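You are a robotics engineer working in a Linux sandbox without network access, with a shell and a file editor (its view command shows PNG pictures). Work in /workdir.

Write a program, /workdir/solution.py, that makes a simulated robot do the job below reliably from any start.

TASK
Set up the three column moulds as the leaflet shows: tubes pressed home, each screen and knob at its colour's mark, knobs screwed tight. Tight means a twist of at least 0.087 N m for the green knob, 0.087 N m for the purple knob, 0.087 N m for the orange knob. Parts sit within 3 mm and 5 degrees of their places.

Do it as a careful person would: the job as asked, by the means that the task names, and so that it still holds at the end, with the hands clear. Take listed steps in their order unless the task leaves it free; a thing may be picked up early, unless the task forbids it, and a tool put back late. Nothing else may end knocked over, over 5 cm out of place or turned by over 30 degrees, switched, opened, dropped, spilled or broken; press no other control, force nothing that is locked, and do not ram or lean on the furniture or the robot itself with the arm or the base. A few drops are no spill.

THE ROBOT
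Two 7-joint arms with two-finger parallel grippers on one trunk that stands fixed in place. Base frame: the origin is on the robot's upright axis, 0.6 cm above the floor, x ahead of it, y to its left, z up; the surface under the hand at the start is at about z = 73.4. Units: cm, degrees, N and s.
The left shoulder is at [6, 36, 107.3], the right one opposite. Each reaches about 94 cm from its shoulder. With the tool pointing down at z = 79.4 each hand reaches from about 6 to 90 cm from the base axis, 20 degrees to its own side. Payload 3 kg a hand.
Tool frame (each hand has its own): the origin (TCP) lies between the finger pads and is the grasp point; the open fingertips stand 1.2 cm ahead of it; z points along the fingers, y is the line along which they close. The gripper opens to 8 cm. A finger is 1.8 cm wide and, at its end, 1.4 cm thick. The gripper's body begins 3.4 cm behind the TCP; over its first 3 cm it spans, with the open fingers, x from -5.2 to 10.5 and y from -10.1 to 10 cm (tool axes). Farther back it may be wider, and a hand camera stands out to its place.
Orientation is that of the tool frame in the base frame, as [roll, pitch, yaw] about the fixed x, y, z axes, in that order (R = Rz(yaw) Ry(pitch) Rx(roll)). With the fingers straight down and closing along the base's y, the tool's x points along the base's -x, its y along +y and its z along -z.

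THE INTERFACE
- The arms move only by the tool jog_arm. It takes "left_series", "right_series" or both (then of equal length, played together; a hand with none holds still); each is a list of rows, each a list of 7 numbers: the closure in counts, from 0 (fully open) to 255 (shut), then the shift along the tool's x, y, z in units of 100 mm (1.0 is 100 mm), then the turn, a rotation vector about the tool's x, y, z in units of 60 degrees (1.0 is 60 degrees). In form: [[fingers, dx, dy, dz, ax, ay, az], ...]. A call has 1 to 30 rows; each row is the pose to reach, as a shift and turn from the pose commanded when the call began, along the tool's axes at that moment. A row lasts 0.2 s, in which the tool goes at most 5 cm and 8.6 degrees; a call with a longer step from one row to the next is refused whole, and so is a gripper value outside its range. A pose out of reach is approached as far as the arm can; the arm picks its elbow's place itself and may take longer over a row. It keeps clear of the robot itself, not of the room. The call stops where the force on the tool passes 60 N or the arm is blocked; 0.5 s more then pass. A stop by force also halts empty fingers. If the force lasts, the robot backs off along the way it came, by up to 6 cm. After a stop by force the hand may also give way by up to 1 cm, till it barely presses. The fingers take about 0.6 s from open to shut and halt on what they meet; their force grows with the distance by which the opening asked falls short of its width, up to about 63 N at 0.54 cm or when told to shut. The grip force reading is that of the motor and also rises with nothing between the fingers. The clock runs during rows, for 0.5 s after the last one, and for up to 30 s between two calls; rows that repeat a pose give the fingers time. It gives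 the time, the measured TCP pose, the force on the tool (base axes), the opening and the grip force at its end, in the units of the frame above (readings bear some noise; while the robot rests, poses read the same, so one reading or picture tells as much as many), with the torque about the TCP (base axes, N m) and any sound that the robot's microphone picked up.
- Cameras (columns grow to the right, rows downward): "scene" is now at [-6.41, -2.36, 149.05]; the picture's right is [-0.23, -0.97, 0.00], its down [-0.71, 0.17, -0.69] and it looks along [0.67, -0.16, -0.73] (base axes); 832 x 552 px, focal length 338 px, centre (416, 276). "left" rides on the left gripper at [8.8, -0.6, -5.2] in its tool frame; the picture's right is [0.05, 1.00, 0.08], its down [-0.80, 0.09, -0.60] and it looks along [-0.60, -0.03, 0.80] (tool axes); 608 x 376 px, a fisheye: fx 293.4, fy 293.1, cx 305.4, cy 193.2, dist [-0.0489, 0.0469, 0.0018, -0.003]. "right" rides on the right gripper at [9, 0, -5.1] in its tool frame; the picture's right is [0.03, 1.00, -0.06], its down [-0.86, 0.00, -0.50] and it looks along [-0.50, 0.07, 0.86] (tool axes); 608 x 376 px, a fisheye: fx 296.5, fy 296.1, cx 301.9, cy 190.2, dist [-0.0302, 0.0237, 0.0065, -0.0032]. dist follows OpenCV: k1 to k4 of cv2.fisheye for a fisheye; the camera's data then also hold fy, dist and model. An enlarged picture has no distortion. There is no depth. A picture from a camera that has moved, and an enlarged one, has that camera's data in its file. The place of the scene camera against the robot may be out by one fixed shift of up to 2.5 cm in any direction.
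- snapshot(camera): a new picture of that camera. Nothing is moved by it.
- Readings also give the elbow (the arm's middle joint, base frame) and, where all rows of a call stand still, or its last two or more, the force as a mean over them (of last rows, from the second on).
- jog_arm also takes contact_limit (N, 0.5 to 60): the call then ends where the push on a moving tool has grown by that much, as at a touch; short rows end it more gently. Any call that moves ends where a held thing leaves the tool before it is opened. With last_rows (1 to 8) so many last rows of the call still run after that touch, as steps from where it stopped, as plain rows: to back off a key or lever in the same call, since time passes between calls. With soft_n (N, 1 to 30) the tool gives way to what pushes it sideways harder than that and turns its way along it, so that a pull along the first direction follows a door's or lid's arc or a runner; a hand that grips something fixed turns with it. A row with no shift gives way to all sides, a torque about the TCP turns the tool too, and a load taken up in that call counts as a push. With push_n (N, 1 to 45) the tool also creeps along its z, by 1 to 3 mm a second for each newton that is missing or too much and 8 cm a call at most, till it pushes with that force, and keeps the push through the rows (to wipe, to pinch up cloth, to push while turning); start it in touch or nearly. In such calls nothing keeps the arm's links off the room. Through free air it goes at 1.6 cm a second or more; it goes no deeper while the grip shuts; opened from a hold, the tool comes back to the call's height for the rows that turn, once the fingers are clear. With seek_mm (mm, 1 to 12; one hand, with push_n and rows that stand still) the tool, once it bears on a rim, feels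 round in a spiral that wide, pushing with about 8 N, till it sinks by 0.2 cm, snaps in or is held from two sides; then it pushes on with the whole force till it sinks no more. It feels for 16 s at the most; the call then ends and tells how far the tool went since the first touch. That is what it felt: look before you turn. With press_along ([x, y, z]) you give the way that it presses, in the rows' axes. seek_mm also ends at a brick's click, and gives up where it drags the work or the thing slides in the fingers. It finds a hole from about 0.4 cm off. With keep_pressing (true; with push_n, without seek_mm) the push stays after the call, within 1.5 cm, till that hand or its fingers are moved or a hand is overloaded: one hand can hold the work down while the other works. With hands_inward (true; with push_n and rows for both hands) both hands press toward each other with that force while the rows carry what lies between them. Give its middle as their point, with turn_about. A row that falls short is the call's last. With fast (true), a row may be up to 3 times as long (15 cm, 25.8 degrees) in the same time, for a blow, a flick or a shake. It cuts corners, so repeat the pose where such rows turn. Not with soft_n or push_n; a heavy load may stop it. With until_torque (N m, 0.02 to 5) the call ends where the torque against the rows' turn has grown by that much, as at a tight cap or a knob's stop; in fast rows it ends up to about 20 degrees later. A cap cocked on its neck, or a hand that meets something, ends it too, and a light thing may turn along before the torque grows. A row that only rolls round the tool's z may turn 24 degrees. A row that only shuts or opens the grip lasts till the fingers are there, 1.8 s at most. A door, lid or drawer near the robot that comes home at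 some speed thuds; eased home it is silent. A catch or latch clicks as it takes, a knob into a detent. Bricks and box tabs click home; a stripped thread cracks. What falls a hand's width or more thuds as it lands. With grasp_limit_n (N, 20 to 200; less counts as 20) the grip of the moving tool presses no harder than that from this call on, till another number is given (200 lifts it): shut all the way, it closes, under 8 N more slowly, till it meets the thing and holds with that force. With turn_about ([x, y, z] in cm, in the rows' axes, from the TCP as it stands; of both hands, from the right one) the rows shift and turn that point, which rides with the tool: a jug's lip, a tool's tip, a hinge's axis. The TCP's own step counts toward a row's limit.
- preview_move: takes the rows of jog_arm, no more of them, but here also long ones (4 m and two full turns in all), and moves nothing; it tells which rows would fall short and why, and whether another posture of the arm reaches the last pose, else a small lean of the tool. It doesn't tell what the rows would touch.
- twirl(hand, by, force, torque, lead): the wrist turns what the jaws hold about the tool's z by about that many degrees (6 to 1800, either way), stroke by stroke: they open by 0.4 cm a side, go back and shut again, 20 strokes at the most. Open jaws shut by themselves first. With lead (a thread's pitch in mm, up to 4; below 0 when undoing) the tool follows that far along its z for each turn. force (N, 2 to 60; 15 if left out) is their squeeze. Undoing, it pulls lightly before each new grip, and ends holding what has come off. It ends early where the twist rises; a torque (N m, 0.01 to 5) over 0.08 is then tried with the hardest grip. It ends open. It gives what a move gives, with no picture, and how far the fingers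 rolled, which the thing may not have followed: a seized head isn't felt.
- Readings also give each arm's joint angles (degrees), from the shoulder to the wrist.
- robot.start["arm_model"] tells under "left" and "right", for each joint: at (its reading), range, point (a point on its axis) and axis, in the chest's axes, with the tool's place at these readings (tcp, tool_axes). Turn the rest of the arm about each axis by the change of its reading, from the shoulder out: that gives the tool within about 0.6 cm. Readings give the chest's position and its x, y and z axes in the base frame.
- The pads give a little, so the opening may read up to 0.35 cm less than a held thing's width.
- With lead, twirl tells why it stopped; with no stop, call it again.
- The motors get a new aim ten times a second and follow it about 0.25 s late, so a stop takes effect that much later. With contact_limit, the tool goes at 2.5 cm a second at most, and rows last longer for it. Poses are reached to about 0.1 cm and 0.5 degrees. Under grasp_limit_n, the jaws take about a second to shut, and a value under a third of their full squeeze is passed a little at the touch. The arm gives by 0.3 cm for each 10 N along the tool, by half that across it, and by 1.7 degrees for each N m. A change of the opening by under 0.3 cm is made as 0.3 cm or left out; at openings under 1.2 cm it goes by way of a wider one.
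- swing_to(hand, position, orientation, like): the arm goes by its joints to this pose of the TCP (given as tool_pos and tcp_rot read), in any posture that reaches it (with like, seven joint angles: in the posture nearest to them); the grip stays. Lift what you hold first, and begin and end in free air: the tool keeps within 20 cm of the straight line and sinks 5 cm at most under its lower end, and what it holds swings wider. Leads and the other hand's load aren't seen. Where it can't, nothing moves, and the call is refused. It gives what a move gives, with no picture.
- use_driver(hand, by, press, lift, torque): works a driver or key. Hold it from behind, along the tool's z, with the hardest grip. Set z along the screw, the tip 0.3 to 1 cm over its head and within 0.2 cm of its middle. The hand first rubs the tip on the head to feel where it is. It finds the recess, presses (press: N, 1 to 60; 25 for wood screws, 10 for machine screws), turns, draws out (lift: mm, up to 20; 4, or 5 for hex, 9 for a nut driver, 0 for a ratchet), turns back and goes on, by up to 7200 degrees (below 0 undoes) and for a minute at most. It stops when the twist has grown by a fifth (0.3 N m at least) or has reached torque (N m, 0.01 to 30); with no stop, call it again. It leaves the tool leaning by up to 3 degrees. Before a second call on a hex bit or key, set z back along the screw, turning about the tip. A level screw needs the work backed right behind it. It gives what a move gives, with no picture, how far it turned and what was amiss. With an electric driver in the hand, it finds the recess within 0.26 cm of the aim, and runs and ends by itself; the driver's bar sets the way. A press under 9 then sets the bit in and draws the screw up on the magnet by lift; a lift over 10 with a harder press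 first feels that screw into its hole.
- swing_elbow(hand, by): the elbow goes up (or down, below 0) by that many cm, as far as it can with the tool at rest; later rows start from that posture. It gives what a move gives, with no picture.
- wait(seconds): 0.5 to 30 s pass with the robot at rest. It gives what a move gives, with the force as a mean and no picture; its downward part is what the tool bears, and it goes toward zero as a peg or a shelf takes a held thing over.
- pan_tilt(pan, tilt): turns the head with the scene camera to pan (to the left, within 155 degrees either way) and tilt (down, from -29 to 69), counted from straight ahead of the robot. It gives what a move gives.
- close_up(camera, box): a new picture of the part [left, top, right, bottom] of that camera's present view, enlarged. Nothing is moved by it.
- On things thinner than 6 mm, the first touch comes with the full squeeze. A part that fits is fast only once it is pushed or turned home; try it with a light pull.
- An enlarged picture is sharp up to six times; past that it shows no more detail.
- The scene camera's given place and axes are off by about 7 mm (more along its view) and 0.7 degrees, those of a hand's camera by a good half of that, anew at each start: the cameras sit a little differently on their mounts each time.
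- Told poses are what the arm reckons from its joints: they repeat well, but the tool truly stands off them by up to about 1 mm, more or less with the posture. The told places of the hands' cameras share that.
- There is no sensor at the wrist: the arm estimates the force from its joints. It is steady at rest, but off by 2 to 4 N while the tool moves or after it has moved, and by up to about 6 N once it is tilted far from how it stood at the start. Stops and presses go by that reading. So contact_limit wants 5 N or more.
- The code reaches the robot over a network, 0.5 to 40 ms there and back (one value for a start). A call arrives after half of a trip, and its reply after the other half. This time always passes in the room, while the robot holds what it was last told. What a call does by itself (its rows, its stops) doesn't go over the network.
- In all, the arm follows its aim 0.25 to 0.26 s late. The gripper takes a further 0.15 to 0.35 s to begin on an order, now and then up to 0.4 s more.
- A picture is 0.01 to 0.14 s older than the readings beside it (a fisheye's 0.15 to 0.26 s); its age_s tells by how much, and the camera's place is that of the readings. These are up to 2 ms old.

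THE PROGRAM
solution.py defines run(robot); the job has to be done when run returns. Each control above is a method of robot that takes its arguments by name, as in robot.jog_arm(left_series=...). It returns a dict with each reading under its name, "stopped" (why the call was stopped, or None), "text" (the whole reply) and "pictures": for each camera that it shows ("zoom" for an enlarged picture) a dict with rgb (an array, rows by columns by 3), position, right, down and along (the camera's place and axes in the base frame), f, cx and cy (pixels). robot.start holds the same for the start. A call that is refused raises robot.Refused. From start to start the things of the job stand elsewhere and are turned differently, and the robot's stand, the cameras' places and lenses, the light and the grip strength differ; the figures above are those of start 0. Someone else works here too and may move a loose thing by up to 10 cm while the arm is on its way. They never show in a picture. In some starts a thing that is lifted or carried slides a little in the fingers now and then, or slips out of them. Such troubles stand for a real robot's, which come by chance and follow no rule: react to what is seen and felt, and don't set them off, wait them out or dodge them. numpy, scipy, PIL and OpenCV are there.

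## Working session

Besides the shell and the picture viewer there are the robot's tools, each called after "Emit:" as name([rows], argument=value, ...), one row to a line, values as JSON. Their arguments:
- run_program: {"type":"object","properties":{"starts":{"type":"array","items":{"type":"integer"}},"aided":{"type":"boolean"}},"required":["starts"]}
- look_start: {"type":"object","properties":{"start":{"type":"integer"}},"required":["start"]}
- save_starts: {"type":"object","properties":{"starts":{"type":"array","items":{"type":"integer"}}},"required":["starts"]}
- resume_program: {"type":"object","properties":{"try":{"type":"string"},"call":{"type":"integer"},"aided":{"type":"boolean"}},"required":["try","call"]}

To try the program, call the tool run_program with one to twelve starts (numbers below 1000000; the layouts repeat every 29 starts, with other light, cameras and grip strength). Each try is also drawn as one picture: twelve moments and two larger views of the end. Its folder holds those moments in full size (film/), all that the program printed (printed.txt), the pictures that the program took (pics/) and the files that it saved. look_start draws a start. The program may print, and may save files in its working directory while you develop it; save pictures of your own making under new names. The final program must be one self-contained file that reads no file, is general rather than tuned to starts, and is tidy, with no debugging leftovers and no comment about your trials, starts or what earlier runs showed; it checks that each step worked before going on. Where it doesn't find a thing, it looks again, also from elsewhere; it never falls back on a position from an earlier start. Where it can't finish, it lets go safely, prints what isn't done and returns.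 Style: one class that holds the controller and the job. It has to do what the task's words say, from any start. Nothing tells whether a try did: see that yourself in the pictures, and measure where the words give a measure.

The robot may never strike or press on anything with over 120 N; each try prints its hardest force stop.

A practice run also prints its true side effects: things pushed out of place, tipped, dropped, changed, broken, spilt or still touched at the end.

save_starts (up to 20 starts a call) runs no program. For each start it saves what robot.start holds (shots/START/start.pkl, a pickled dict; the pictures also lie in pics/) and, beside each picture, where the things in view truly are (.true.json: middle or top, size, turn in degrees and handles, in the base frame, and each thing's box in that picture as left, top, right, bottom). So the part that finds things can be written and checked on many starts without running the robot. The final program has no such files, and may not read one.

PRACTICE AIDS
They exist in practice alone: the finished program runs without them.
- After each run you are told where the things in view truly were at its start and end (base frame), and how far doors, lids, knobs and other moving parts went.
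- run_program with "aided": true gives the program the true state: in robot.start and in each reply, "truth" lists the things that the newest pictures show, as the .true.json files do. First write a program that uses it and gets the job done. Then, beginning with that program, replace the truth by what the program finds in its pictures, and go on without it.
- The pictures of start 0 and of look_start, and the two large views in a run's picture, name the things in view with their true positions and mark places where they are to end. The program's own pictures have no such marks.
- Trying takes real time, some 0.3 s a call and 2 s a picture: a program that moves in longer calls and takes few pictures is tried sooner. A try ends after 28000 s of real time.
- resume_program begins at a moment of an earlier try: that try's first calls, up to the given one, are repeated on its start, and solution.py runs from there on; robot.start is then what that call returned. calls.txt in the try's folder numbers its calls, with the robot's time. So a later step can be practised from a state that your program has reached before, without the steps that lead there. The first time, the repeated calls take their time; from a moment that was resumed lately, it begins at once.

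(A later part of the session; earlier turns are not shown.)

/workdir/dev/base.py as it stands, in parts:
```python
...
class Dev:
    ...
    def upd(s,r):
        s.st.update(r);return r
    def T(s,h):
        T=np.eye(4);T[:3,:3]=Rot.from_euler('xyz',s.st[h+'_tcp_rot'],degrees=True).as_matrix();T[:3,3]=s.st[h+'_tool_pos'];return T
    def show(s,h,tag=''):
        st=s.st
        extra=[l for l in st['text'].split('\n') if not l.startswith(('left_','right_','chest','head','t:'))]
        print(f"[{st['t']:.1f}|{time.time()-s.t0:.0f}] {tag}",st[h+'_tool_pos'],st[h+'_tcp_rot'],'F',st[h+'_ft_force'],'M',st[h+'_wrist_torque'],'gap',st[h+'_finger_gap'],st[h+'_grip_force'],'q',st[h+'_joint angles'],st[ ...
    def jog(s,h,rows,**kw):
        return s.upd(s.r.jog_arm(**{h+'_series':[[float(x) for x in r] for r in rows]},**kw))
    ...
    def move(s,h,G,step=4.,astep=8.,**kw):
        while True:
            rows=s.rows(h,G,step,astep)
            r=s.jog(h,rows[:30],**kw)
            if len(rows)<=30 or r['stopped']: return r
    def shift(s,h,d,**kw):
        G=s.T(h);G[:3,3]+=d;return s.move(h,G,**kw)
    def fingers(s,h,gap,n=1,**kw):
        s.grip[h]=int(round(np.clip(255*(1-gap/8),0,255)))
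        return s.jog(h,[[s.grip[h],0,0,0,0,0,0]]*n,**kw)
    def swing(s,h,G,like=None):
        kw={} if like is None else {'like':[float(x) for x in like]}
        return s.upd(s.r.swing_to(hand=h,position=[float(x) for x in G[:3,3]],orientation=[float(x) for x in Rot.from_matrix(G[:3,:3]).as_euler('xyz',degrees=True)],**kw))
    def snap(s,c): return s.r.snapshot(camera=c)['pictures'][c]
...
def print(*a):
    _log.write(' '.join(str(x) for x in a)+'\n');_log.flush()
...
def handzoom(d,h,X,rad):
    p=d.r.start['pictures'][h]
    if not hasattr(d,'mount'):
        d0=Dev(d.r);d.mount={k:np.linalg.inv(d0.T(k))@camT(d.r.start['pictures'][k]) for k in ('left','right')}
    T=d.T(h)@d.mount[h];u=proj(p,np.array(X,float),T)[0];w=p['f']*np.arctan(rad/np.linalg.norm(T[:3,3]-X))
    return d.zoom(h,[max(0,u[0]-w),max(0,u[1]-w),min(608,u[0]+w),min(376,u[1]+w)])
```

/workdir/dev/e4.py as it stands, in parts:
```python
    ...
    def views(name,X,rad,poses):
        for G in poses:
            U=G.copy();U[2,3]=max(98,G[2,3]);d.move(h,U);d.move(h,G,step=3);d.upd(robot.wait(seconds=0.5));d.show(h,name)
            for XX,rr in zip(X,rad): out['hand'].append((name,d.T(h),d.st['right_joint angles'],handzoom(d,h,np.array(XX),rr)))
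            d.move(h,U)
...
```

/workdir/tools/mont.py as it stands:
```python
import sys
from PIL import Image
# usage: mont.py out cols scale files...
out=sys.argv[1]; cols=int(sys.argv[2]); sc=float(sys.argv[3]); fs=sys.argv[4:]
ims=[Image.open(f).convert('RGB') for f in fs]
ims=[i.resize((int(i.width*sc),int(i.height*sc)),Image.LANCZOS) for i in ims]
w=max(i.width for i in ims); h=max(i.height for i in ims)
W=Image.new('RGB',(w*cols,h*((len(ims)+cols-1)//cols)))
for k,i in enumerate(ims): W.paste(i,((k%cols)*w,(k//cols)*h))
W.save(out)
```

View /tmp/a.png

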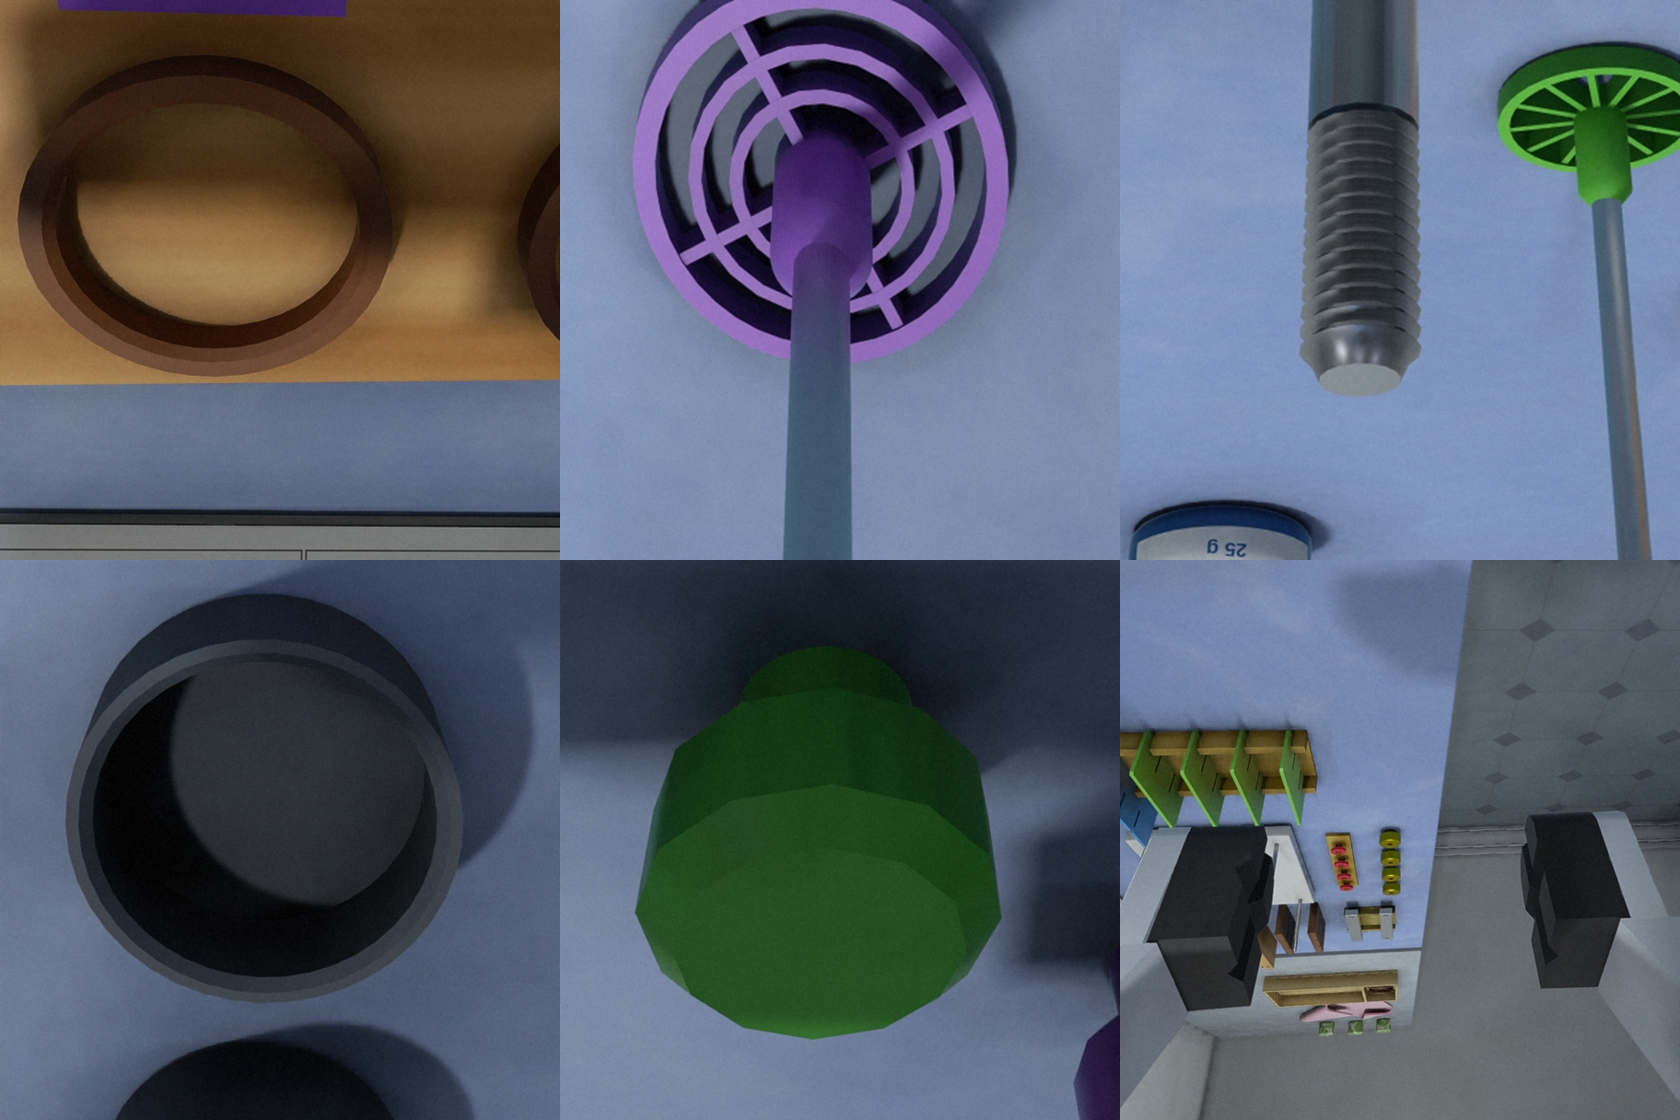

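```bash
cd /workdir; mkdir -p src; cat > src/v0.py <<'EOF'
import itertools
from types import SimpleNamespace as Record
import cv2
import numpy as np
from scipy.spatial.transform import Rotation

def frame(position=(0, 0, 0), turn=(0, 0, 0)):
    pose = np.eye(4)
    pose[:3, :3] = Rotation.from_rotvec(np.radians(turn)).as_matrix()
    pose[:3, 3] = position
    return pose

def apply(pose, points):
    return points @ pose[:3, :3].T + pose[:3, 3]

def make_view(picture, fix=np.eye(4)):
    told = np.eye(4)
    told[:3, :3] = Rotation.from_matrix(np.array([picture[k] for k in ("right", "down", "along")]).T).as_matrix()
    told[:3, 3] = picture["position"]
    rgb = np.asarray(picture["rgb"], np.float32)
    tone = cv2.GaussianBlur(np.log(rgb + 25), (0, 0), 1.0)
    gx, gy = (cv2.Sobel(tone, cv2.CV_32F, *d, scale=0.125) for d in ((1, 0), (0, 1)))
    grain = max(float(np.percentile(np.sqrt((gx ** 2 + gy ** 2).sum(2)), 35)), 0.0015)
    return Record(told=told, pose=told @ fix, f=picture["f"], centre=np.array([picture["cx"], picture["cy"]]) - 0.5,
                  rgb=rgb, gx=gx, gy=gy, grain=grain, fields={})

def project(view, points, pose=None):
    pose = view.pose if pose is None else pose
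    local = (points - pose[:3, 3]) @ pose[:3, :3]
    return view.centre + view.f * local[..., :2] / np.maximum(local[..., 2:], 0.1)

def sample(image, pixels):
    flat = pixels.reshape(-1, 2).astype(np.float32)
    padded = np.zeros((-(-len(flat) // 1024) * 1024, 2), np.float32)
    padded[:len(flat)] = flat
    values = cv2.remap(image, padded.reshape(-1, 1024, 2), None, cv2.INTER_LINEAR)
    return values.reshape(len(padded), -1)[:len(flat)].reshape(*pixels.shape[:-1], -1)

def hidden(points, eye, solids):
    ray = eye - points
    ray /= np.linalg.norm(ray, axis=1, keepdims=True)
    rise = np.where(abs(ray[:, 2]) < 1e-6, 1e-6, ray[:, 2])
    nearest = -(points[:, :2] * ray[:, :2]).sum(1) / ((ray[:, :2] ** 2).sum(1) + 1e-12)
    out = np.zeros(len(points), bool)
    for inner, outer, low, high in solids:
        a, b = (low + 0.02 - points[:, 2]) / rise, (high - 0.02 - points[:, 2]) / rise
        enter, leave = np.maximum(np.minimum(a, b), 0), np.maximum(a, b)
        radii = [np.linalg.norm(points[:, :2] + t[:, None] * ray[:, :2], axis=1)
                 for t in (enter, leave, np.clip(nearest, enter, leave))]
        out |= (leave > enter) & (radii[2] < outer - 0.02) & (np.maximum(radii[0], radii[1]) > inner + 0.02)
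    return out

def outline(shape, eye, step):
    points, tangents, groups = [], [], []
    facing = np.arctan2(eye[1], eye[0])
    for k,(radius, height) in enumerate(shape["rims"]):
        angle = facing + np.linspace(0, 2 * np.pi, max(8, int(2 * np.pi * radius / step)), endpoint=False)
        points.append(np.c_[radius * np.cos(angle), radius * np.sin(angle), 0 * angle + height])
        tangents.append(np.c_[-np.sin(angle), np.cos(angle), 0 * angle]); groups+= [k]*len(angle)
    for k,(radius, low, high) in enumerate(shape["walls"]):
        if np.hypot(eye[0], eye[1]) > 1.05 * radius:
            height = np.linspace(low, high, max(3, int((high - low) / step) + 2))[1:-1]
            for side in (-1, 1):
                angle = facing + side * np.arccos(radius / np.hypot(eye[0], eye[1])) + 0 * height
                points.append(np.c_[radius * np.cos(angle), radius * np.sin(angle), height])
                tangents.append(np.tile([0.0, 0, 1], (len(height), 1))); groups+=[len(shape['rims'])+k]*len(height)
    points, tangents = np.vstack(points), np.vstack(tangents)
    seen = ~hidden(points, eye, shape["solids"])
    return points[seen], tangents[seen], np.array(groups)[seen]

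def normals(view, points, tangents, pose=None):
    pixels = project(view, points, pose)
    along = project(view, points + 0.01 * tangents, pose) - pixels
    along /= np.linalg.norm(along, axis=-1, keepdims=True) + 1e-12
    return pixels, np.stack([-along[..., 1], along[..., 0]], -1)

def edge_field(view, blur):
    blur = round(blur, 1)
    if blur not in view.fields:
        xx, yy, xy = (cv2.GaussianBlur((a * b).sum(2), (0, 0), blur) for a, b in ((view.gx, view.gx), (view.gy, view.gy), (view.gx, view.gy)))
        view.fields[blur] = np.dstack([xx - yy, 2 * xy]) / (xx + yy + (2.5 * view.grain) ** 2)[..., None]
    return view.fields[blur]

def agreement(field, pixels, across):
    seen = sample(field, pixels)
    return seen[..., 0] * (across[..., 0] ** 2 - across[..., 1] ** 2) + seen[..., 1] * 2 * across[..., 0] * across[..., 1]

def search(view, shape, scale, middle, half, count, step=0.2):
    eye = view.pose[:3, 3]
    off = (eye - middle) / scale
    points, tangents, _ = outline(shape, np.array([np.hypot(off[0], off[1]), 0, off[2]]), shape.get('step',0.6))
    xs, ys = (np.arange(middle[i] - half[i], middle[i] + half[i] + 1e-6, step) for i in (0, 1))
    spots = (xs[:, None] + 1j * ys[None]).reshape(-1, 1)
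    facing = np.exp(1j * np.angle(eye[0] + 1j * eye[1] - spots))
    def turned(v, at, height):
        flat = at + facing * (v[:, 0] + 1j * v[:, 1])
        return np.stack([flat.real, flat.imag, np.broadcast_to(v[:, 2] + height, flat.shape)], -1)
    field = edge_field(view, max(0.7, 0.35 * step * view.f / np.linalg.norm(eye - middle)))
    score = agreement(field, *normals(view, turned(points * scale, spots, middle[2]), turned(tangents, 0, 0))).mean(1)
    found = []
    for _ in range(count):
        best = score.argmax()
        found.append((score[best], np.array([spots[best, 0].real, spots[best, 0].imag, middle[2]])))
        score[abs(spots[:, 0] - spots[best, 0]) < 1.5] = -1
    return found

def edges_near(view, pixels, across, width):
    offsets = np.arange(-width - 1, width + 1.1, 0.5)
    at = pixels[:, None] + offsets[None, :, None] * across[:, None]
    gx, gy = sample(view.gx, at), sample(view.gy, at)
    nx, ny = across[:, 0, None, None], across[:, 1, None, None]
    strength = np.linalg.norm(gx * nx + gy * ny, axis=2)
    skew = np.linalg.norm(gx * ny - gy * nx, axis=2)[:, 2:-2]
    a, b, c = strength[:, :-4], strength[:, 2:-2], strength[:, 4:]
    peak = (b >= strength[:, 1:-3]) & (b > strength[:, 3:-1]) & (b > 2.5 * view.grain) & (b > 2 * skew)
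    fine = np.clip(0.5 * (a - c) / np.minimum(a - 2 * b + c, -1e-9), -0.5, 0.5)
    return np.where(peak, offsets[2:-2] + fine, 1e3), b
EOF
cat > dev/geo.py <<'EOF'
import sys,pickle; sys.path.insert(0,'/workdir/src')
from v0 import *
np.set_printoptions(precision=3,suppress=True,linewidth=150)
SH={
'ring':dict(rims=[(3.65,2.0),(3.3,2.0),(3.65,1.2),(3.0,1.2)],walls=[],solids=[(3.0,3.65,1.2,1.75),(3.3,3.65,1.7,2.0)]),
'cup':dict(rims=[(2.9,2.6),(2.72,2.6),(2.52,2.4),(2.9,0),(2.52,0.4)],walls=[(2.9,0,2.6)],solids=[(2.52,2.9,0,2.42),(2.72,2.9,2.3,2.6),(0,2.9,0,0.4)]),
'guide':dict(rims=[(2.9,1.25),(2.15,1.25),(2.9,0),(0.87,2.0),(0.35,2.0)],walls=[(2.9,0,1.25),(0.87,1.25,2)],solids=[(2.15,2.9,0.9,1.25),(2.55,2.9,0,1),(0.35,0.87,0.9,2)]),
'knob':dict(rims=[(1.38,2.2),(1.08,2.5),(1.38,0.9),(0.8,0)],walls=[(1.38,0.9,2.2),(0.8,0,0.9)],solids=[(-1,1.38,0.9,2.2),(-1,1.1,2.1,2.5),(-1,0.8,0,1)],step=0.3),
'screen':dict(rims=[(2.15,0.4),(1.92,0.4),(2.15,0),(0.2,16.5)],walls=[(0.3,2.5,15.2),(0.5,0.5,1.9),(0.28,15.3,16.3)],solids=[(1.92,2.15,0,0.4),(-1,0.5,0,2),(-1,0.28,0,16.3)]),
'tube':dict(rims=[(2.5,11.5),(2.3,11.5),(2.5,0)],walls=[(2.5,0,11.5)],solids=[]),
}
if __name__=='__main__':
    d=pickle.load(open('/workdir/runs/006_start0/survey.pkl','rb'))
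    V=[make_view(h[3]) for h in d['hand']]
    where={'screen':(57.8,-50.9),'cup':(60.7,7.4),'guide':(55,-34.5),'knob':(62,-19.5),'tube':(56,17.3)}
    for i,h in enumerate(d['hand']):
        if h[0]=='base' and i%2==0: print(i,[(round(float(s),2),p[:2]) for s,p in search(V[i],SH['ring'],1.005,np.array([79,-16,73.4]),(6,14),4)])
        elif h[0] in where: print(i,h[0],[(round(float(s),2),p[:2]) for s,p in search(V[i],SH[h[0]],1.005,np.array([*where[h[0]],73.4]),(3,3),2,0.1)])
EOF
time python3 dev/geo.py
```

```text
0 [(0.91, array([ 77.6, -28.6])), (0.89, array([ 77.8, -17.6])), (0.85, array([77.8, -7. ])), (0.53, array([ 77. , -27.2]))]
2 [(0.87, array([78.6, -7.4])), (0.86, array([ 78.2, -28.4])), (0.84, array([ 78.2, -18. ])), (0.52, array([79.2, -6. ]))]
4 [(0.93, array([ 77.8, -27.8])), (0.93, array([ 77.8, -17. ])), (0.91, array([78.2, -6.4])), (0.53, array([ 77.2, -26.4]))]
6 [(0.84, array([ 77.8, -28.8])), (0.75, array([78.2, -7. ])), (0.69, array([ 77.4, -17.8])), (0.59, array([ 79. , -18.2]))]
8 screen [(0.49, array([ 56.7, -51.2])), (0.09, array([ 55.3, -50.6]))]
9 screen [(0.08, array([ 57.8, -51.2])), (0.06, array([ 59.9, -52. ]))]
10 screen [(0.36, array([ 57.9, -52.1])), (0.06, array([ 57.1, -53.4]))]
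11 screen [(0.08, array([ 58.1, -51.1])), (0.05, array([ 57.7, -52.8]))]
12 cup [(0.52, array([59.8,  7.1])), (0.18, array([61.3,  7. ]))]
13 cup [(0.58, array([61. ,  6.4])), (0.21, array([60.7,  7.9]))]
14 guide [(0.48, array([ 54.1, -34.8])), (0.16, array([ 53.2, -33.6]))]
15 guide [(0.48, array([ 55.2, -35.5])), (0.12, array([ 54.1, -34.4]))]
16 guide [(0.32, array([ 55.1, -35.3])), (0.23, array([ 55.6, -33.6]))]
17 knob [(0.59, array([ 61.2, -19.8])), (0.12, array([ 59.8, -19.1]))]
18 knob [(0.53, array([ 62.1, -20.3])), (0.12, array([ 64.8, -21.2]))]
19 knob [(0.27, array([ 62.1, -19.5])), (0.15, array([ 62.1, -16.8]))]
20 tube [(0.38, array([54.8, 16.8])), (0.19, array([56.3, 17.5]))]
21 tube [(0.4, array([56.4, 16. ])), (0.21, array([56.9, 17.5]))]
real	0m2.288s
user	0m2.061s
sys	0m0.462s
```

```bash
cd /workdir; cat > dev/geo2.py <<'EOF'
from geo import *
import copy
d=pickle.load(open('/workdir/runs/006_start0/survey.pkl','rb'))
V=[make_view(h[3]) for h in d['hand']]
where={'screen':(57.8,-50.9),'cup':(60.7,7.4),'guide':(55,-34.5),'knob':(62,-19.5),'tube':(56,17.3)}
def grid3(v,shape,p):
    # 3-D search: along the line of sight and across it
    best=None
    for dz in np.arange(-1.6,1.61,0.2):
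        e=v.pose[:3,3];q=p+(e-p)*dz/(e-p)[2]
        r=search(v,shape,1.0,q,(0.6,0.6),1,0.04)[0]
        if best is None or r[0]>best[0]: best=r
    return best
def shapefit(shape,obs,fixr,fixz,widths=(12,10,8,6,4,3,2,2)):
    shape=copy.deepcopy(shape);nr=len(shape['rims']);ng=nr+len(shape['walls'])
    D=np.zeros((ng,2))
    for w in widths:
        Js=[];Cs=[];Ss=[];Gs=[]
        for k,(v,p) in enumerate(obs):
            P,Tn,g=outline(shape,v.pose[:3,3]-p,0.08)
            rad=P*[1,1,0];rad/=np.linalg.norm(rad,axis=1,keepdims=True)
            X=P+p+rad*D[g,:1]+np.array([0,0,1])*D[g,1:]
            u,n=normals(v,X,Tn);c,s=edges_near(v,u,n,w)
            J=np.zeros((len(P),2*ng+3*len(obs)))
            f=lambda dv:((project(v,X+1e-4*dv)-u)*n).sum(1)/1e-4
            J[np.arange(len(P)),2*g]=f(rad);J[np.arange(len(P)),2*g+1]=f(np.array([0,0,1.]))
            for a in range(3): J[:,2*ng+3*k+a]=f(np.eye(3)[a])
            Js.append(J);Cs.append(c);Ss.append(s/v.grain);Gs.append(g)
        J=np.vstack(Js);C=np.vstack(Cs);S=np.vstack(Ss);G=np.concatenate(Gs);x=np.zeros(J.shape[1])
        pr=np.ones(J.shape[1])*10;pr[2*fixr]=1e12;pr[2*fixz+1]=1e12
        for it in range(8):
            R=C-(J@x)[:,None];sg=w/2.5
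            cost=(R/sg)**2-2*np.log(np.minimum(S,30)+1e-6);r=R[np.arange(len(R)),cost.argmin(1)]
            W=1/(1+(r/sg)**2)**2
            x+=np.linalg.solve((J*W[:,None]).T@J+np.diag(pr),(J*W[:,None]).T@r-pr*x)
        D+=x[:2*ng].reshape(-1,2)
        for k,o in enumerate(obs): o[1]+=x[2*ng+3*k:2*ng+3*k+3]
    print(' rims',[(round(a+D[i,0],3),round(b+D[i,1],3),round(float((abs(r[G==i])<1).mean()),2)) for i,(a,b) in enumerate(shape['rims'])].__repr__().replace('np.float64',''))
    print(' walls',[(round(a[0]+D[nr+i,0],3),round(float((abs(r[G==nr+i])<1).mean()),2)) for i,a in enumerate(shape['walls'])].__repr__().replace('np.float64',''))
    ims=[]
    for v,p in obs:
        P,Tn,g=outline(shape,v.pose[:3,3]-p,0.15);rad=P*[1,1,0];rad/=np.linalg.norm(rad,axis=1,keepdims=True)
        im=(255*(v.rgb/255)**0.6).astype(np.uint8).copy()
        for u in project(v,P+p+rad*D[g,:1]+np.array([0,0,1])*D[g,1:]): cv2.circle(im,(int(round(u[0])),int(round(u[1]))),1,(255,0,0),-1)
        ims.append(im)
    return ims
out=[]
obs=[]
for i,ys in ((1,[-17.6]),(3,[-17.6]),(5,[-17.6]),(7,[-17.6])):
    for y in ys:
        p=search(V[i],SH['ring'],1.0,np.array([78,y,73.4]),(2,2),1,0.1)[0][1];obs.append([V[i],grid3(V[i],SH['ring'],p)[1]])
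print('ring');out.append(shapefit(SH['ring'],obs,0,0)[-1]);print([o[1] for o in obs])
for name,idx in (('cup',(12,13)),('guide',(14,15,16)),('knob',(17,18,19)),('tube',(20,21)),('screen',(8,10))):
    obs=[]
    for i in idx:
        p=search(V[i],SH[name],1.0,np.array([*where[name],73.4]),(2,2),1,0.1)[0][1];obs.append([V[i],grid3(V[i],SH[name],p)[1]])
    print(name);out.append(shapefit(SH[name],obs,0,0)[-1]);print([o[1] for o in obs])
cv2.imwrite('/tmp/a.png',np.vstack([np.hstack([cv2.resize(o,(500,500),interpolation=cv2.INTER_AREA) for o in out[k:k+3]]) for k in (0,3)])[...,::-1])
EOF
cd dev; time python3 geo2.py
```

```text
ring
 rims [((3.65), (2.0), 0.98), ((3.207), (2.006), 0.88), ((3.65), (1.097), 0.88), ((3.003), (1.091), 0.81)]
 walls []
[array([ 77.177, -17.629,  74.744]), array([ 78.153, -18.482,  74.786]), array([ 77.633, -16.491,  74.661]), array([ 77.153, -17.643,  74.828])]
cup
 rims [((2.9), (2.6), 0.99), ((2.715), (2.605), 0.92), ((2.533), (2.42), 0.96), ((2.9), (0.152), 0.98), ((2.527), (0.519), 0.71)]
 walls [((2.901), 0.95)]
[array([59.487,  7.152, 74.538]), array([60.782,  6.082, 74.506])]
guide
 rims [((2.9), (1.25), 1.0), ((2.139), (1.248), 0.88), ((2.899), (-0.051), 0.82), ((0.905), (1.951), 0.96), ((0.36), (1.95), 1.0)]
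 walls [((2.897), 0.87), ((0.903), 0.85)]
[array([ 53.793, -34.771,  74.566]), array([ 55.078, -35.828,  74.581]), array([ 55.045, -35.821,  74.502])]
knob
 rims [((1.38), (2.2), 0.48), ((1.086), (2.505), 0.49), ((1.379), (1.184), 0.5), ((0.81), (-0.025), 1.0)]
 walls [((1.393), 0.42), ((0.8), nan)]
[array([ 60.851, -19.762,  74.251]), array([ 62.018, -20.676,  74.26 ]), array([ 60.822, -19.743,  74.378])]
tube
 rims [((2.5), (11.5), 0.71), ((2.351), (11.497), 0.56), ((2.459), (-0.533), 0.43)]
 walls [((2.561), 0.58)]
[array([54.918, 16.835, 74.021]), array([56.335, 16.052, 73.999])]
screen
 rims [((2.15), (0.4), 0.83), ((1.896), (0.4), 0.95), ((2.149), (-0.103), 0.47), ((0.2), (16.5), 0.0)]
 walls [((0.278), 0.12), ((0.562), 0.74), ((0.28), 0.0)]
[array([ 56.46 , -51.215,  74.003]), array([ 57.894, -52.34 ,  74.035])]/workdir/dev/geo2.py:39: RuntimeWarning: Mean of empty slice.
  print(' walls',[(round(a[0]+D[nr+i,0],3),round(float((abs(r[G==nr+i])<1).mean()),2)) for i,a in enumerate(shape['walls'])].__repr__().replace('np.float64',''))
numpy/_core/_methods.py:144: RuntimeWarning: invalid value encountered in scalar divide
  ret = ret.dtype.type(ret / rcount)

real	0m5.317s
user	0m5.635s
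sys	0m0.427s
```

View /tmp/a.png

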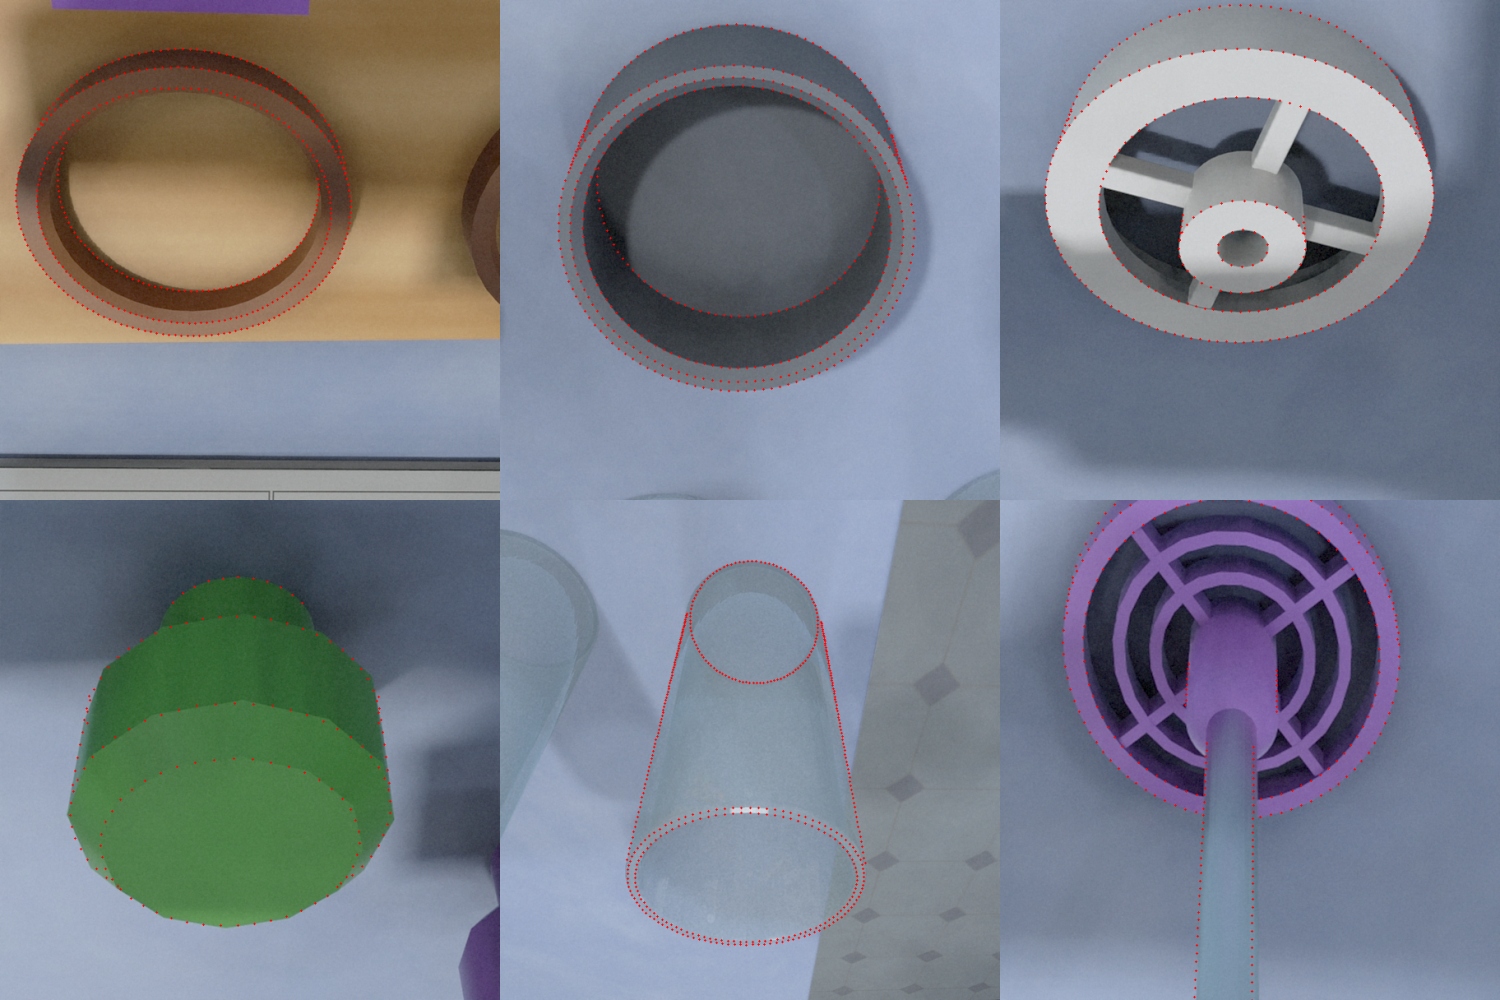

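```bash
cd /workdir; cat > dev/geo3.py <<'EOF'
from geo import *
import copy,warnings
warnings.filterwarnings('ignore')
from scipy.optimize import least_squares
d=pickle.load(open('/workdir/runs/006_start0/survey.pkl','rb'))
V=[make_view(h[3]) for h in d['hand']]
seen={'ring':{1:[77.177,-17.629,74.744+2],3:[78.153,-18.482,74.786+2],5:[77.633,-16.491,74.661+2],7:[77.153,-17.643,74.828+2]},
'cup':{12:[59.487,7.152,74.538+2.6],13:[60.782,6.082,74.506+2.6]},
'guide':{14:[53.793,-34.771,74.566+1.25],15:[55.078,-35.828,74.581+1.25],16:[55.045,-35.821,74.502+1.25]},
'knob':{17:[60.851,-19.762,74.251+2.2],18:[62.018,-20.676,74.26+2.2],19:[60.822,-19.743,74.378+2.2]},
'screen':{8:[56.46,-51.215,74.003+.4],10:[57.894,-52.34,74.035+.4]},'tube':{20:[54.918,16.835,74.021+11.5],21:[56.335,16.052,73.999+11.5]}}
names=list(seen)
def res(x):
    F=frame(x[:3],x[3:6]);r=[x[:6]*0.02]
    for k,n in enumerate(names):
        X=x[6+4*k:9+4*k];s=x[9+4*k];r.append([(s-1)*0.5])
        for i,p in seen[n].items(): r.append(apply(V[i].told@F,s*apply(np.linalg.inv(V[i].told),np.array(p)))-X)
    r.append([x[6+4+2]-76.0])
    return np.concatenate(r)
x0=np.r_[np.zeros(6),np.concatenate([[*list(seen[n].values())[0],1] for n in names])]
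sol=least_squares(res,x0);x=sol.x;print(x[:6],abs(sol.fun).max());print(names,x[6:].reshape(-1,4))
SH={
'ring':dict(rims=[(3.65,2.0),(3.207,2.0),(3.65,1.1),(3.0,1.1),(3.0,1.8)],walls=[],solids=[(3.0,3.65,1.1,1.8),(3.21,3.65,1.7,2.0)]),
'cup':dict(rims=[(2.9,2.6),(2.715,2.6),(2.53,2.42),(2.9,0.15),(2.53,0.52)],walls=[(2.9,0.15,2.6)],solids=[(2.53,2.9,0.15,2.42),(2.72,2.9,2.3,2.6),(-1,2.9,0.15,0.5)]),
'guide':dict(rims=[(2.9,1.25),(2.14,1.25),(2.9,-.05),(0.9,1.95),(0.36,1.95)],walls=[(2.9,0,1.25),(0.9,1.25,1.95)],solids=[(2.15,2.9,0.9,1.25),(2.55,2.9,0,1),(0.36,0.9,0.9,1.95)]),
'knob':dict(rims=[(1.38,2.2),(1.08,2.5),(1.38,1.19),(0.8,0)],walls=[(1.38,1.2,2.2)],solids=[(-1,1.38,1.2,2.2),(-1,1.08,2.1,2.5),(-1,0.8,0,1.3)],step=0.3),
'screen':dict(rims=[(2.15,0.4),(1.9,0.4),(2.15,-.1)],walls=[(0.3,2.5,15.2),(0.56,0.5,1.9)],solids=[(1.92,2.15,0,0.4),(-1,0.5,0,2),(-1,0.28,0,16.3)]),
'tube':dict(rims=[(2.5,11.5),(2.32,11.5),(2.5,0),(2.32,0)],walls=[(2.5,0,11.5)],solids=[]),
}
zref={'ring':2,'cup':2.6,'guide':1.25,'knob':2.2,'screen':.4,'tube':11.5}
objs=[]
for k,n in enumerate(names):
    s=x[9+4*k];sh={key:[tuple(s*np.array(t)) for t in SH[n][key]] for key in ('rims','walls','solids')};SH[n]=sh
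    objs.append([n,x[6+4*k:9+4*k]-[0,0,s*zref[n]],list(seen[n])])
he=x[:6].copy()
for v in V: v.pose=v.told@frame(he[:3],he[3:])
objs[0][2]+=[0,2,4,6];objs[4][2]+=[9,11]
for y in (-28,-7):
    objs.append(['ring',search(V[0],SH['ring'],1,objs[0][1]*[1,0,1]+[0,y,0],(2,2),1,0.05)[0][1],[0,2,4,6]])
off={};N=6
for n in names: off[n]=N;N+=2*(len(SH[n]['rims'])+len(SH[n]['walls']))
o0=N;N+=3*len(objs);P=np.zeros(N);P[:6]=he
for w in (10,8,6,4,3,3,2.5,2.5):
    Js=[];Cs=[];Ss=[];lab=[]
    for k,(n,p,idx) in enumerate(objs):
        p=p+P[o0+3*k:o0+3*k+3]
        for i in idx:
            v=V[i];v.pose=v.told@frame(P[:3],P[3:6])
            Q,Tn,g=outline(SH[n],v.pose[:3,3]-p,0.1);rad=Q*[1,1,0];rad/=np.linalg.norm(rad,axis=1,keepdims=True)
            X=Q+p+rad*P[off[n]+2*g,None]+np.array([0,0,1])*P[off[n]+2*g+1,None]
            u,nn=normals(v,X,Tn);c,s=edges_near(v,u,nn,w);J=np.zeros((len(Q),N))
            f=lambda dv:((project(v,X+1e-4*dv)-u)*nn).sum(1)/1e-4
            J[np.arange(len(Q)),off[n]+2*g]=f(rad);J[np.arange(len(Q)),off[n]+2*g+1]=f(np.array([0,0,1.]))
            for a in range(3): J[:,o0+3*k+a]=f(np.eye(3)[a])
            for a in range(6):
                e=P[:6]+1e-4*np.eye(6)[a];J[:,a]=((project(v,X,v.told@frame(e[:3],e[3:]))-u)*nn).sum(1)/1e-4
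            Js.append(J);Cs.append(c);Ss.append(s/v.grain);lab+=[(k,i)]*len(Q)
    J=np.vstack(Js);C=np.vstack(Cs);S=np.vstack(Ss);x=np.zeros(N);pr=np.ones(N)*10
    for n in names: pr[off[n]+1]=1e12
    for it in range(8):
        R=C-(J@x)[:,None];sg=w/2.5
        cost=(R/sg)**2-2*np.log(np.minimum(S,30)+1e-6);r=R[np.arange(len(R)),cost.argmin(1)];W=1/(1+(r/sg)**2)**2
        x+=np.linalg.solve((J*W[:,None]).T@J+np.diag(pr),(J*W[:,None]).T@r-pr*x)
    P+=x
print('he',P[:6]);lab=np.array(lab)
for k,(n,p,idx) in enumerate(objs):
    p=p+P[o0+3*k:o0+3*k+3];nr=len(SH[n]['rims']);D=P[off[n]:off[n]+2*(nr+len(SH[n]['walls']))].reshape(-1,2)
    print(n,p[:2],(np.array(SH[n]['rims'])+D[:nr]+[0,p[2]-73.4]).round(3).tolist(),[round(float(a[0]+D[nr+i,0]),3) for i,a in enumerate(SH[n]['walls'])],np.array([np.mean(abs(r[(lab[:,0]==k)&(lab[:,1]==i)])<1) for i in idx]))
pickle.dump(P[:6],open('/tmp/he0.pkl','wb'))
EOF
cd dev; time python3 geo3.py
```

```text
[ 0.157  0.582  1.43  -0.025 -0.043  0.373] 0.06429776617858352
['ring', 'cup', 'guide', 'knob', 'screen', 'tube'] [[ 78.282 -17.384  76.005   0.991]
 [ 60.78    7.408  76.001   1.011]
 [ 55.06  -34.521  74.768   1.007]
 [ 61.97  -19.518  75.715   0.989]
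 [ 57.839 -50.927  74.131   0.991]
 [ 56.095  17.285  85.053   0.98 ]]
he [ 0.214  1.22   0.328 -0.036  0.025  0.41 ]
ring [ 78.286 -17.352] [[3.621, 3.875], [3.18, 3.876], [3.624, 2.987], [2.982, 2.961], [2.976, 3.671]] [] [0.933 0.898 0.918 0.321 0.896 0.88  0.945 0.763]
cup [60.778  7.412] [[2.93, 3.902], [2.743, 3.909], [2.559, 3.72], [2.928, 1.401], [2.585, 1.695]] [2.93] [0.895 0.384]
guide [ 55.065 -34.519] [[2.926, 2.624], [2.158, 2.623], [2.926, 1.313], [0.913, 3.332], [0.364, 3.331]] [2.924, 0.91] [0.908 0.908 0.949]
knob [ 61.973 -19.515] [[1.368, 3.576], [1.075, 3.881], [1.369, 2.574], [0.804, 1.366]] [1.364] [0.455 0.46  0.486]
screen [ 57.836 -50.929] [[2.235, 0.964], [1.971, 0.965], [2.235, 0.447]] [0.315, 0.586] [0.643 0.575 0.002 0.007]
tube [56.105 17.282] [[2.542, 12.648], [2.399, 12.644], [2.574, 0.6], [2.388, 0.574]] [2.611] [0.713 0.689]
ring [ 78.073 -27.412] [[3.621, 3.866], [3.18, 3.867], [3.624, 2.978], [2.982, 2.952], [2.976, 3.662]] [] [0.91  0.909 0.919 0.885]
ring [78.505 -7.294] [[3.621, 3.885], [3.18, 3.886], [3.624, 2.997], [2.982, 2.971], [2.976, 3.681]] [] [0.866 0.861 0.911 0.903]
real	0m3.007s
user	0m4.504s
sys	0m0.344s
```

```bash
cd /workdir/dev; sed -i 's/^    for it in range(8):$/    pr[o0+3*2+2]=1e12\n    for it in range(8):/; s/r.append(\[x\[6+4+2\]-76.0\])/r.append([x[6+8+2]-74.71])/' geo3.py; sed -i "s/objs\[4\]\[2\]+=\[9,11\]/pass/" geo3.py; python3 geo3.py; cat >> geo3.py <<'EOF'
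# rod tip by triangulation of clicked-like silhouettes
sh=dict(rims=[(0.2,0)],walls=[(0.3,-3,-1.4)],solids=[])
for i in (9,11):
    v=V[i];v.pose=v.told@frame(P[:3],P[3:6]);p=objs[4][1]+P[o0+12:o0+15]
    im=v.rgb.astype(np.uint8).copy()
    for z in np.arange(14.6,16.81,0.2):
        for r in (0.2,0.3):
            Q,_,_=outline(dict(rims=[(r,z)] if z>16.5 and z<16.7 else [],walls=[(r,z-0.001,z+0.001)],solids=[]),v.pose[:3,3]-[p[0],p[1],73.4],0.05)
            for u in project(v,Q+[p[0],p[1],73.4]): cv2.circle(im,(int(round(u[0])),int(round(u[1]))),1,(255,0,0),-1)
    cv2.imwrite(f'/tmp/r{i}.png',im[:,150:400,::-1])
EOF
python3 geo3.py >/dev/null; python3 ../tools/mont.py /tmp/a.png 2 1 /tmp/r9.png /tmp/r11.png
```

```text
[ 0.154  0.554  1.479 -0.025 -0.043  0.372] 0.06418165944684517
['ring', 'cup', 'guide', 'knob', 'screen', 'tube'] [[ 78.282 -17.384  75.95    0.991]
 [ 60.779   7.408  75.951   1.011]
 [ 55.061 -34.52   74.711   1.008]
 [ 61.971 -19.518  75.659   0.989]
 [ 57.839 -50.926  74.122   0.989]
 [ 56.094  17.285  85.01    0.978]]
he [ 0.119  0.548  1.455 -0.056  0.063  0.378]
ring [ 78.285 -17.349] [[3.622, 2.565], [3.181, 2.565], [3.625, 1.678], [2.982, 1.652], [2.976, 2.361]] [] [0.927 0.9   0.921 0.266 0.894 0.879 0.939 0.7  ]
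cup [60.778  7.403] [[2.932, 2.552], [2.745, 2.565], [2.561, 2.37], [2.937, 0.105], [2.575, 0.407]] [2.93] [0.612 0.917]
guide [ 55.066 -34.517] [[2.926, 1.311], [2.159, 1.309], [2.926, -0.003], [0.914, 2.018], [0.364, 2.017]] [2.924, 0.911] [0.914 0.916 0.949]
knob [ 61.98  -19.521] [[1.368, 2.258], [1.077, 2.563], [1.369, 1.251], [0.804, 0.041]] [1.364] [0.484 0.423 0.445]
screen [ 57.835 -50.924] [[2.128, 0.718], [1.877, 0.717], [2.129, 0.229]] [0.3, 0.558] [0.633 0.563]
tube [56.102 17.279] [[2.448, 11.614], [2.311, 11.611], [2.404, -0.188], [2.298, 0.005]] [2.513] [0.684 0.679]
ring [ 78.077 -27.411] [[3.622, 2.559], [3.181, 2.559], [3.625, 1.672], [2.982, 1.646], [2.976, 2.355]] [] [0.918 0.909 0.911 0.851]
ring [78.498 -7.292] [[3.622, 2.575], [3.181, 2.575], [3.625, 1.688], [2.982, 1.662], [2.976, 2.371]] [] [0.869 0.858 0.911 0.86 ]
```

View /tmp/a.png

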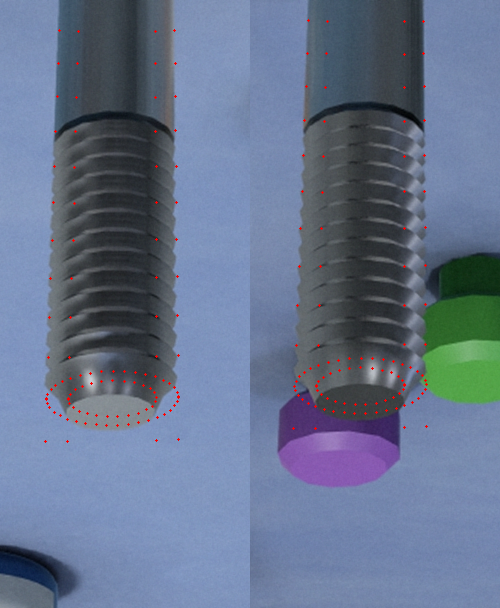

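```bash
cd /workdir
cat > dev/basestat.py <<'EOF'
from geo import *
import glob
ring=dict(rims=[(3.6,2.5),(3.16,2.5),(3.6,1.6),(2.96,1.6)],walls=[],solids=[(2.96,3.6,1.6,2.3),(3.16,3.6,2.2,2.5)],step=1)
for s in (0,1,2,3,4,5,6,7,8,9,12,18):
    d=pickle.load(open(f'/workdir/runs/005_start{s}/survey.pkl','rb'));tr=d['start']['truth']
    sc=[t for t in tr if 'screen' in t['name']][0];z0=sc['foot_top_z'][0];S=sc['size'][2]/16.5
    v=make_view(d['hand'][3][1])
    r=sorted(search(v,ring,S,np.array([80,-16,z0]),(12,25),3),key=lambda a:-a[1][1])
    P=np.array([a[1][:2] for a in r]);lf=[t for t in d['truth'] if t['name']=='leaflet'][0]
    print(s,round(S,2),P.ravel(),'min',round(float(min(a[0] for a in r)),2),'R',np.hypot(*(P-[6,-36]).T).round(1),'L',np.hypot(*(P-[6,36]).T).round(1),lf['centre'][:2],lf['size'],lf['yaw'])
EOF
cd dev; python3 basestat.py
```

```text
0 1.01 [ 78.8  -6.2  78.8 -16.6  78.6 -27.4] min 0.92 R [78.7 75.3 73.1] L [84.1 89.8 96.4] [100.2, -6.4] [40.2, 18.4, 25.4] -94.0
1 0.93 [ 81.6  -6.   81.8 -14.8  82.4 -24. ] min 0.93 R [81.3 78.7 77.3] L [86.5 91.2 97.1] [103.7, -12.4] [42.6, 19.5, 26.9] -91.0
2 1.01 [ 80.4 -11.6  79.6 -21.8  79.  -32.2] min 0.93 R [78.3 75.  73.1] L [88.3 93.6 99.9] [103.2, -11.4] [42.7, 19.6, 27.0] -84.0
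3 0.94 [ 79.   -9.4  78.8 -18.6  78.4 -27.8] min 0.92 R [77.7 74.9 72.9] L [86.  91.  96.5] [105.9, -21.5] [40.8, 18.7, 25.8] -89.0
4 1.01 [ 80.   -3.8  80.2 -13.4  80.4 -23. ] min 0.92 R [80.7 77.6 75.5] L [84.  89.1 95. ] [106.6, -1.8] [41.8, 19.2, 26.4] -78.0
5 1.04 [ 78.4   0.4  79.   -9.6  79.8 -20. ] min 0.92 R [81.  77.6 75.5] L [80.7 86.1 92.6] [100.2, 3.2] [42.5, 19.5, 26.8] -95.0
6 0.93 [ 81.6  -4.6  81.8 -14.2  81.8 -23.6] min 0.93 R [81.9 78.9 76.8] L [85.8 90.9 96.4] [101.4, -19.1] [44.7, 20.5, 28.2] -94.0
7 0.99 [ 76.4 -15.6  75.2 -25.6  74.2 -35.4] min 0.94 R [73.3 70.  68.2] L [87.3 92.6 98.7] [101.9, -15.7] [39.6, 18.1, 25.0] -90.0
8 1.01 [ 81.4  -2.2  81.8 -12.   82.4 -22. ] min 0.91 R [82.6 79.5 77.7] L [84.5 89.7 95.9] [107.9, -5.9] [40.1, 18.4, 25.3] -89.0
9 1.01 [ 80.4  -8.2  80.4 -18.2  79.8 -28.2] min 0.93 R [79.4 76.5 74.2] L [86.5 92.  97.8] [105.5, -14.4] [39.4, 18.0, 24.9] -109.0
12 0.92 [ 80.6  -5.   80.8 -14.4  81.  -23.8] min 0.93 R [80.8 77.9 76. ] L [85.1 90.2 95.9] [100.8, -6.9] [45.0, 20.6, 28.4] -84.0
18 1.04 [ 79.6  -5.4  79.6 -15.4  79.8 -25.8] min 0.89 R [79.7 76.4 74.5] L [84.4 89.8 96.3] [106.0, -5.4] [43.4, 19.9, 27.4] -92.0
```

```bash
cd /workdir
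cat >> dev/base.py <<'EOF'
import warnings
warnings.filterwarnings('ignore')
def _show(s,h,tag=''):
    st=s.st
    extra=[l[:230] for l in st['text'].split('\n') if not l.startswith(('left_','right_','chest','head','t:','right joints','left joints'))]
    print(f"[{st['t']:.1f}] {tag}",st[h+'_tool_pos'],st[h+'_tcp_rot'],'F',st[h+'_ft_force'],'M',st[h+'_wrist_torque'],'gap',st[h+'_finger_gap'],st[h+'_grip_force'],extra or '')
Dev.show=_show
def goto(d,h,G,**kw):
    rows=d.rows(h,G,**kw)
    if len(rows)>27: d.move(h,G);rows=d.rows(h,G)
    d.jog(h,rows+rows[-1:]*2)
    if np.linalg.norm(d.T(h)[:3,3]-G[:3,3])>0.03: d.jog(h,d.rows(h,G)*2)
EOF
cat > dev/e5.py <<'EOF'
def run(robot):
    d=Dev(robot);h='right';z0=73.4;S=np.array([78.285,-17.349])
    d.move('left',pose([38,62,112],yaw=35))
    def pick(xy,gz,yaw,gap,lift,g=40):
        d.fingers(h,gap,n=2);d.move(h,pose([*xy,100],yaw));goto(d,h,pose([*xy,z0+gz+3],yaw),step=3);goto(d,h,pose([*xy,z0+gz],yaw),step=1)
        d.fingers(h,0,grasp_limit_n=g);d.show(h,'shut');d.move(h,pose([*xy,lift],yaw));d.move(h,pose([*S,lift]))
    def look(z,r=5): handzoom(d,h,np.array([*S,z0+z]),r)
    pick((60.78,7.40),2.4,90,6.8,98)
    goto(d,h,pose([*S,z0+2.4+3]));d.show(h,'over');look(3)
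    d.shift(h,[0,0,-2],step=0.2,contact_limit=6);d.show(h,'cup');d.fingers(h,7,n=2);d.move(h,pose([*S,98]));look(3)
    pick((56.1,17.28),10,0,7,102,g=200)
    goto(d,h,pose([*S,z0+10+4.8]));d.show(h,'over');look(4)
    d.shift(h,[0,0,-3.5],step=0.2,contact_limit=6);d.show(h,'tube')
    for k in range(12):
        d.shift(h,[0,0,-0.3],step=0.15);d.show(h,'push')
        if d.st['right_ft_force'][2]>42: break
    d.jog(h,[[255,0,0,-0.1,0,0,0]]);d.show(h,'relax')
    d.fingers(h,7,n=2);d.move(h,pose([*S,98]));look(6,9)
    pick((57.835,-50.924),14.3,0,4,106)
    goto(d,h,pose([*S,z0+14.3+14.2]));d.show(h,'over');look(14)
    d.shift(h,[0,0,-13],step=0.5,contact_limit=6);d.show(h,'screen');d.fingers(h,3,n=2);d.move(h,pose([*S,98]));look(6,9)
    pick((55.066,-34.517),1.85,0,7.5,98)
    goto(d,h,pose([*S,z0+1.85+18.6]));d.show(h,'over');look(18)
    d.shift(h,[0,0,-6.3],step=0.2,contact_limit=6);d.show(h,'guide');look(15);d.fingers(h,7,n=2);look(15);d.move(h,pose([*S,98]));look(15)
    pick((65.8,-15.6),2.2,-45,5,98)
    goto(d,h,pose([*S,z0+2.2+19.2]));d.show(h,'over');look(19,3)
    d.shift(h,[0,0,-2],step=0.1,contact_limit=5);d.show(h,'knob');look(19,3)
    for k in range(2):
        d.upd(robot.twirl(hand=h,by=360,lead=1.0));d.show(h,'twirl');look(19,3);look(2.5,4)
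EOF
cat dev/base.py dev/e5.py > solution.py
```

```text
(no output)
```

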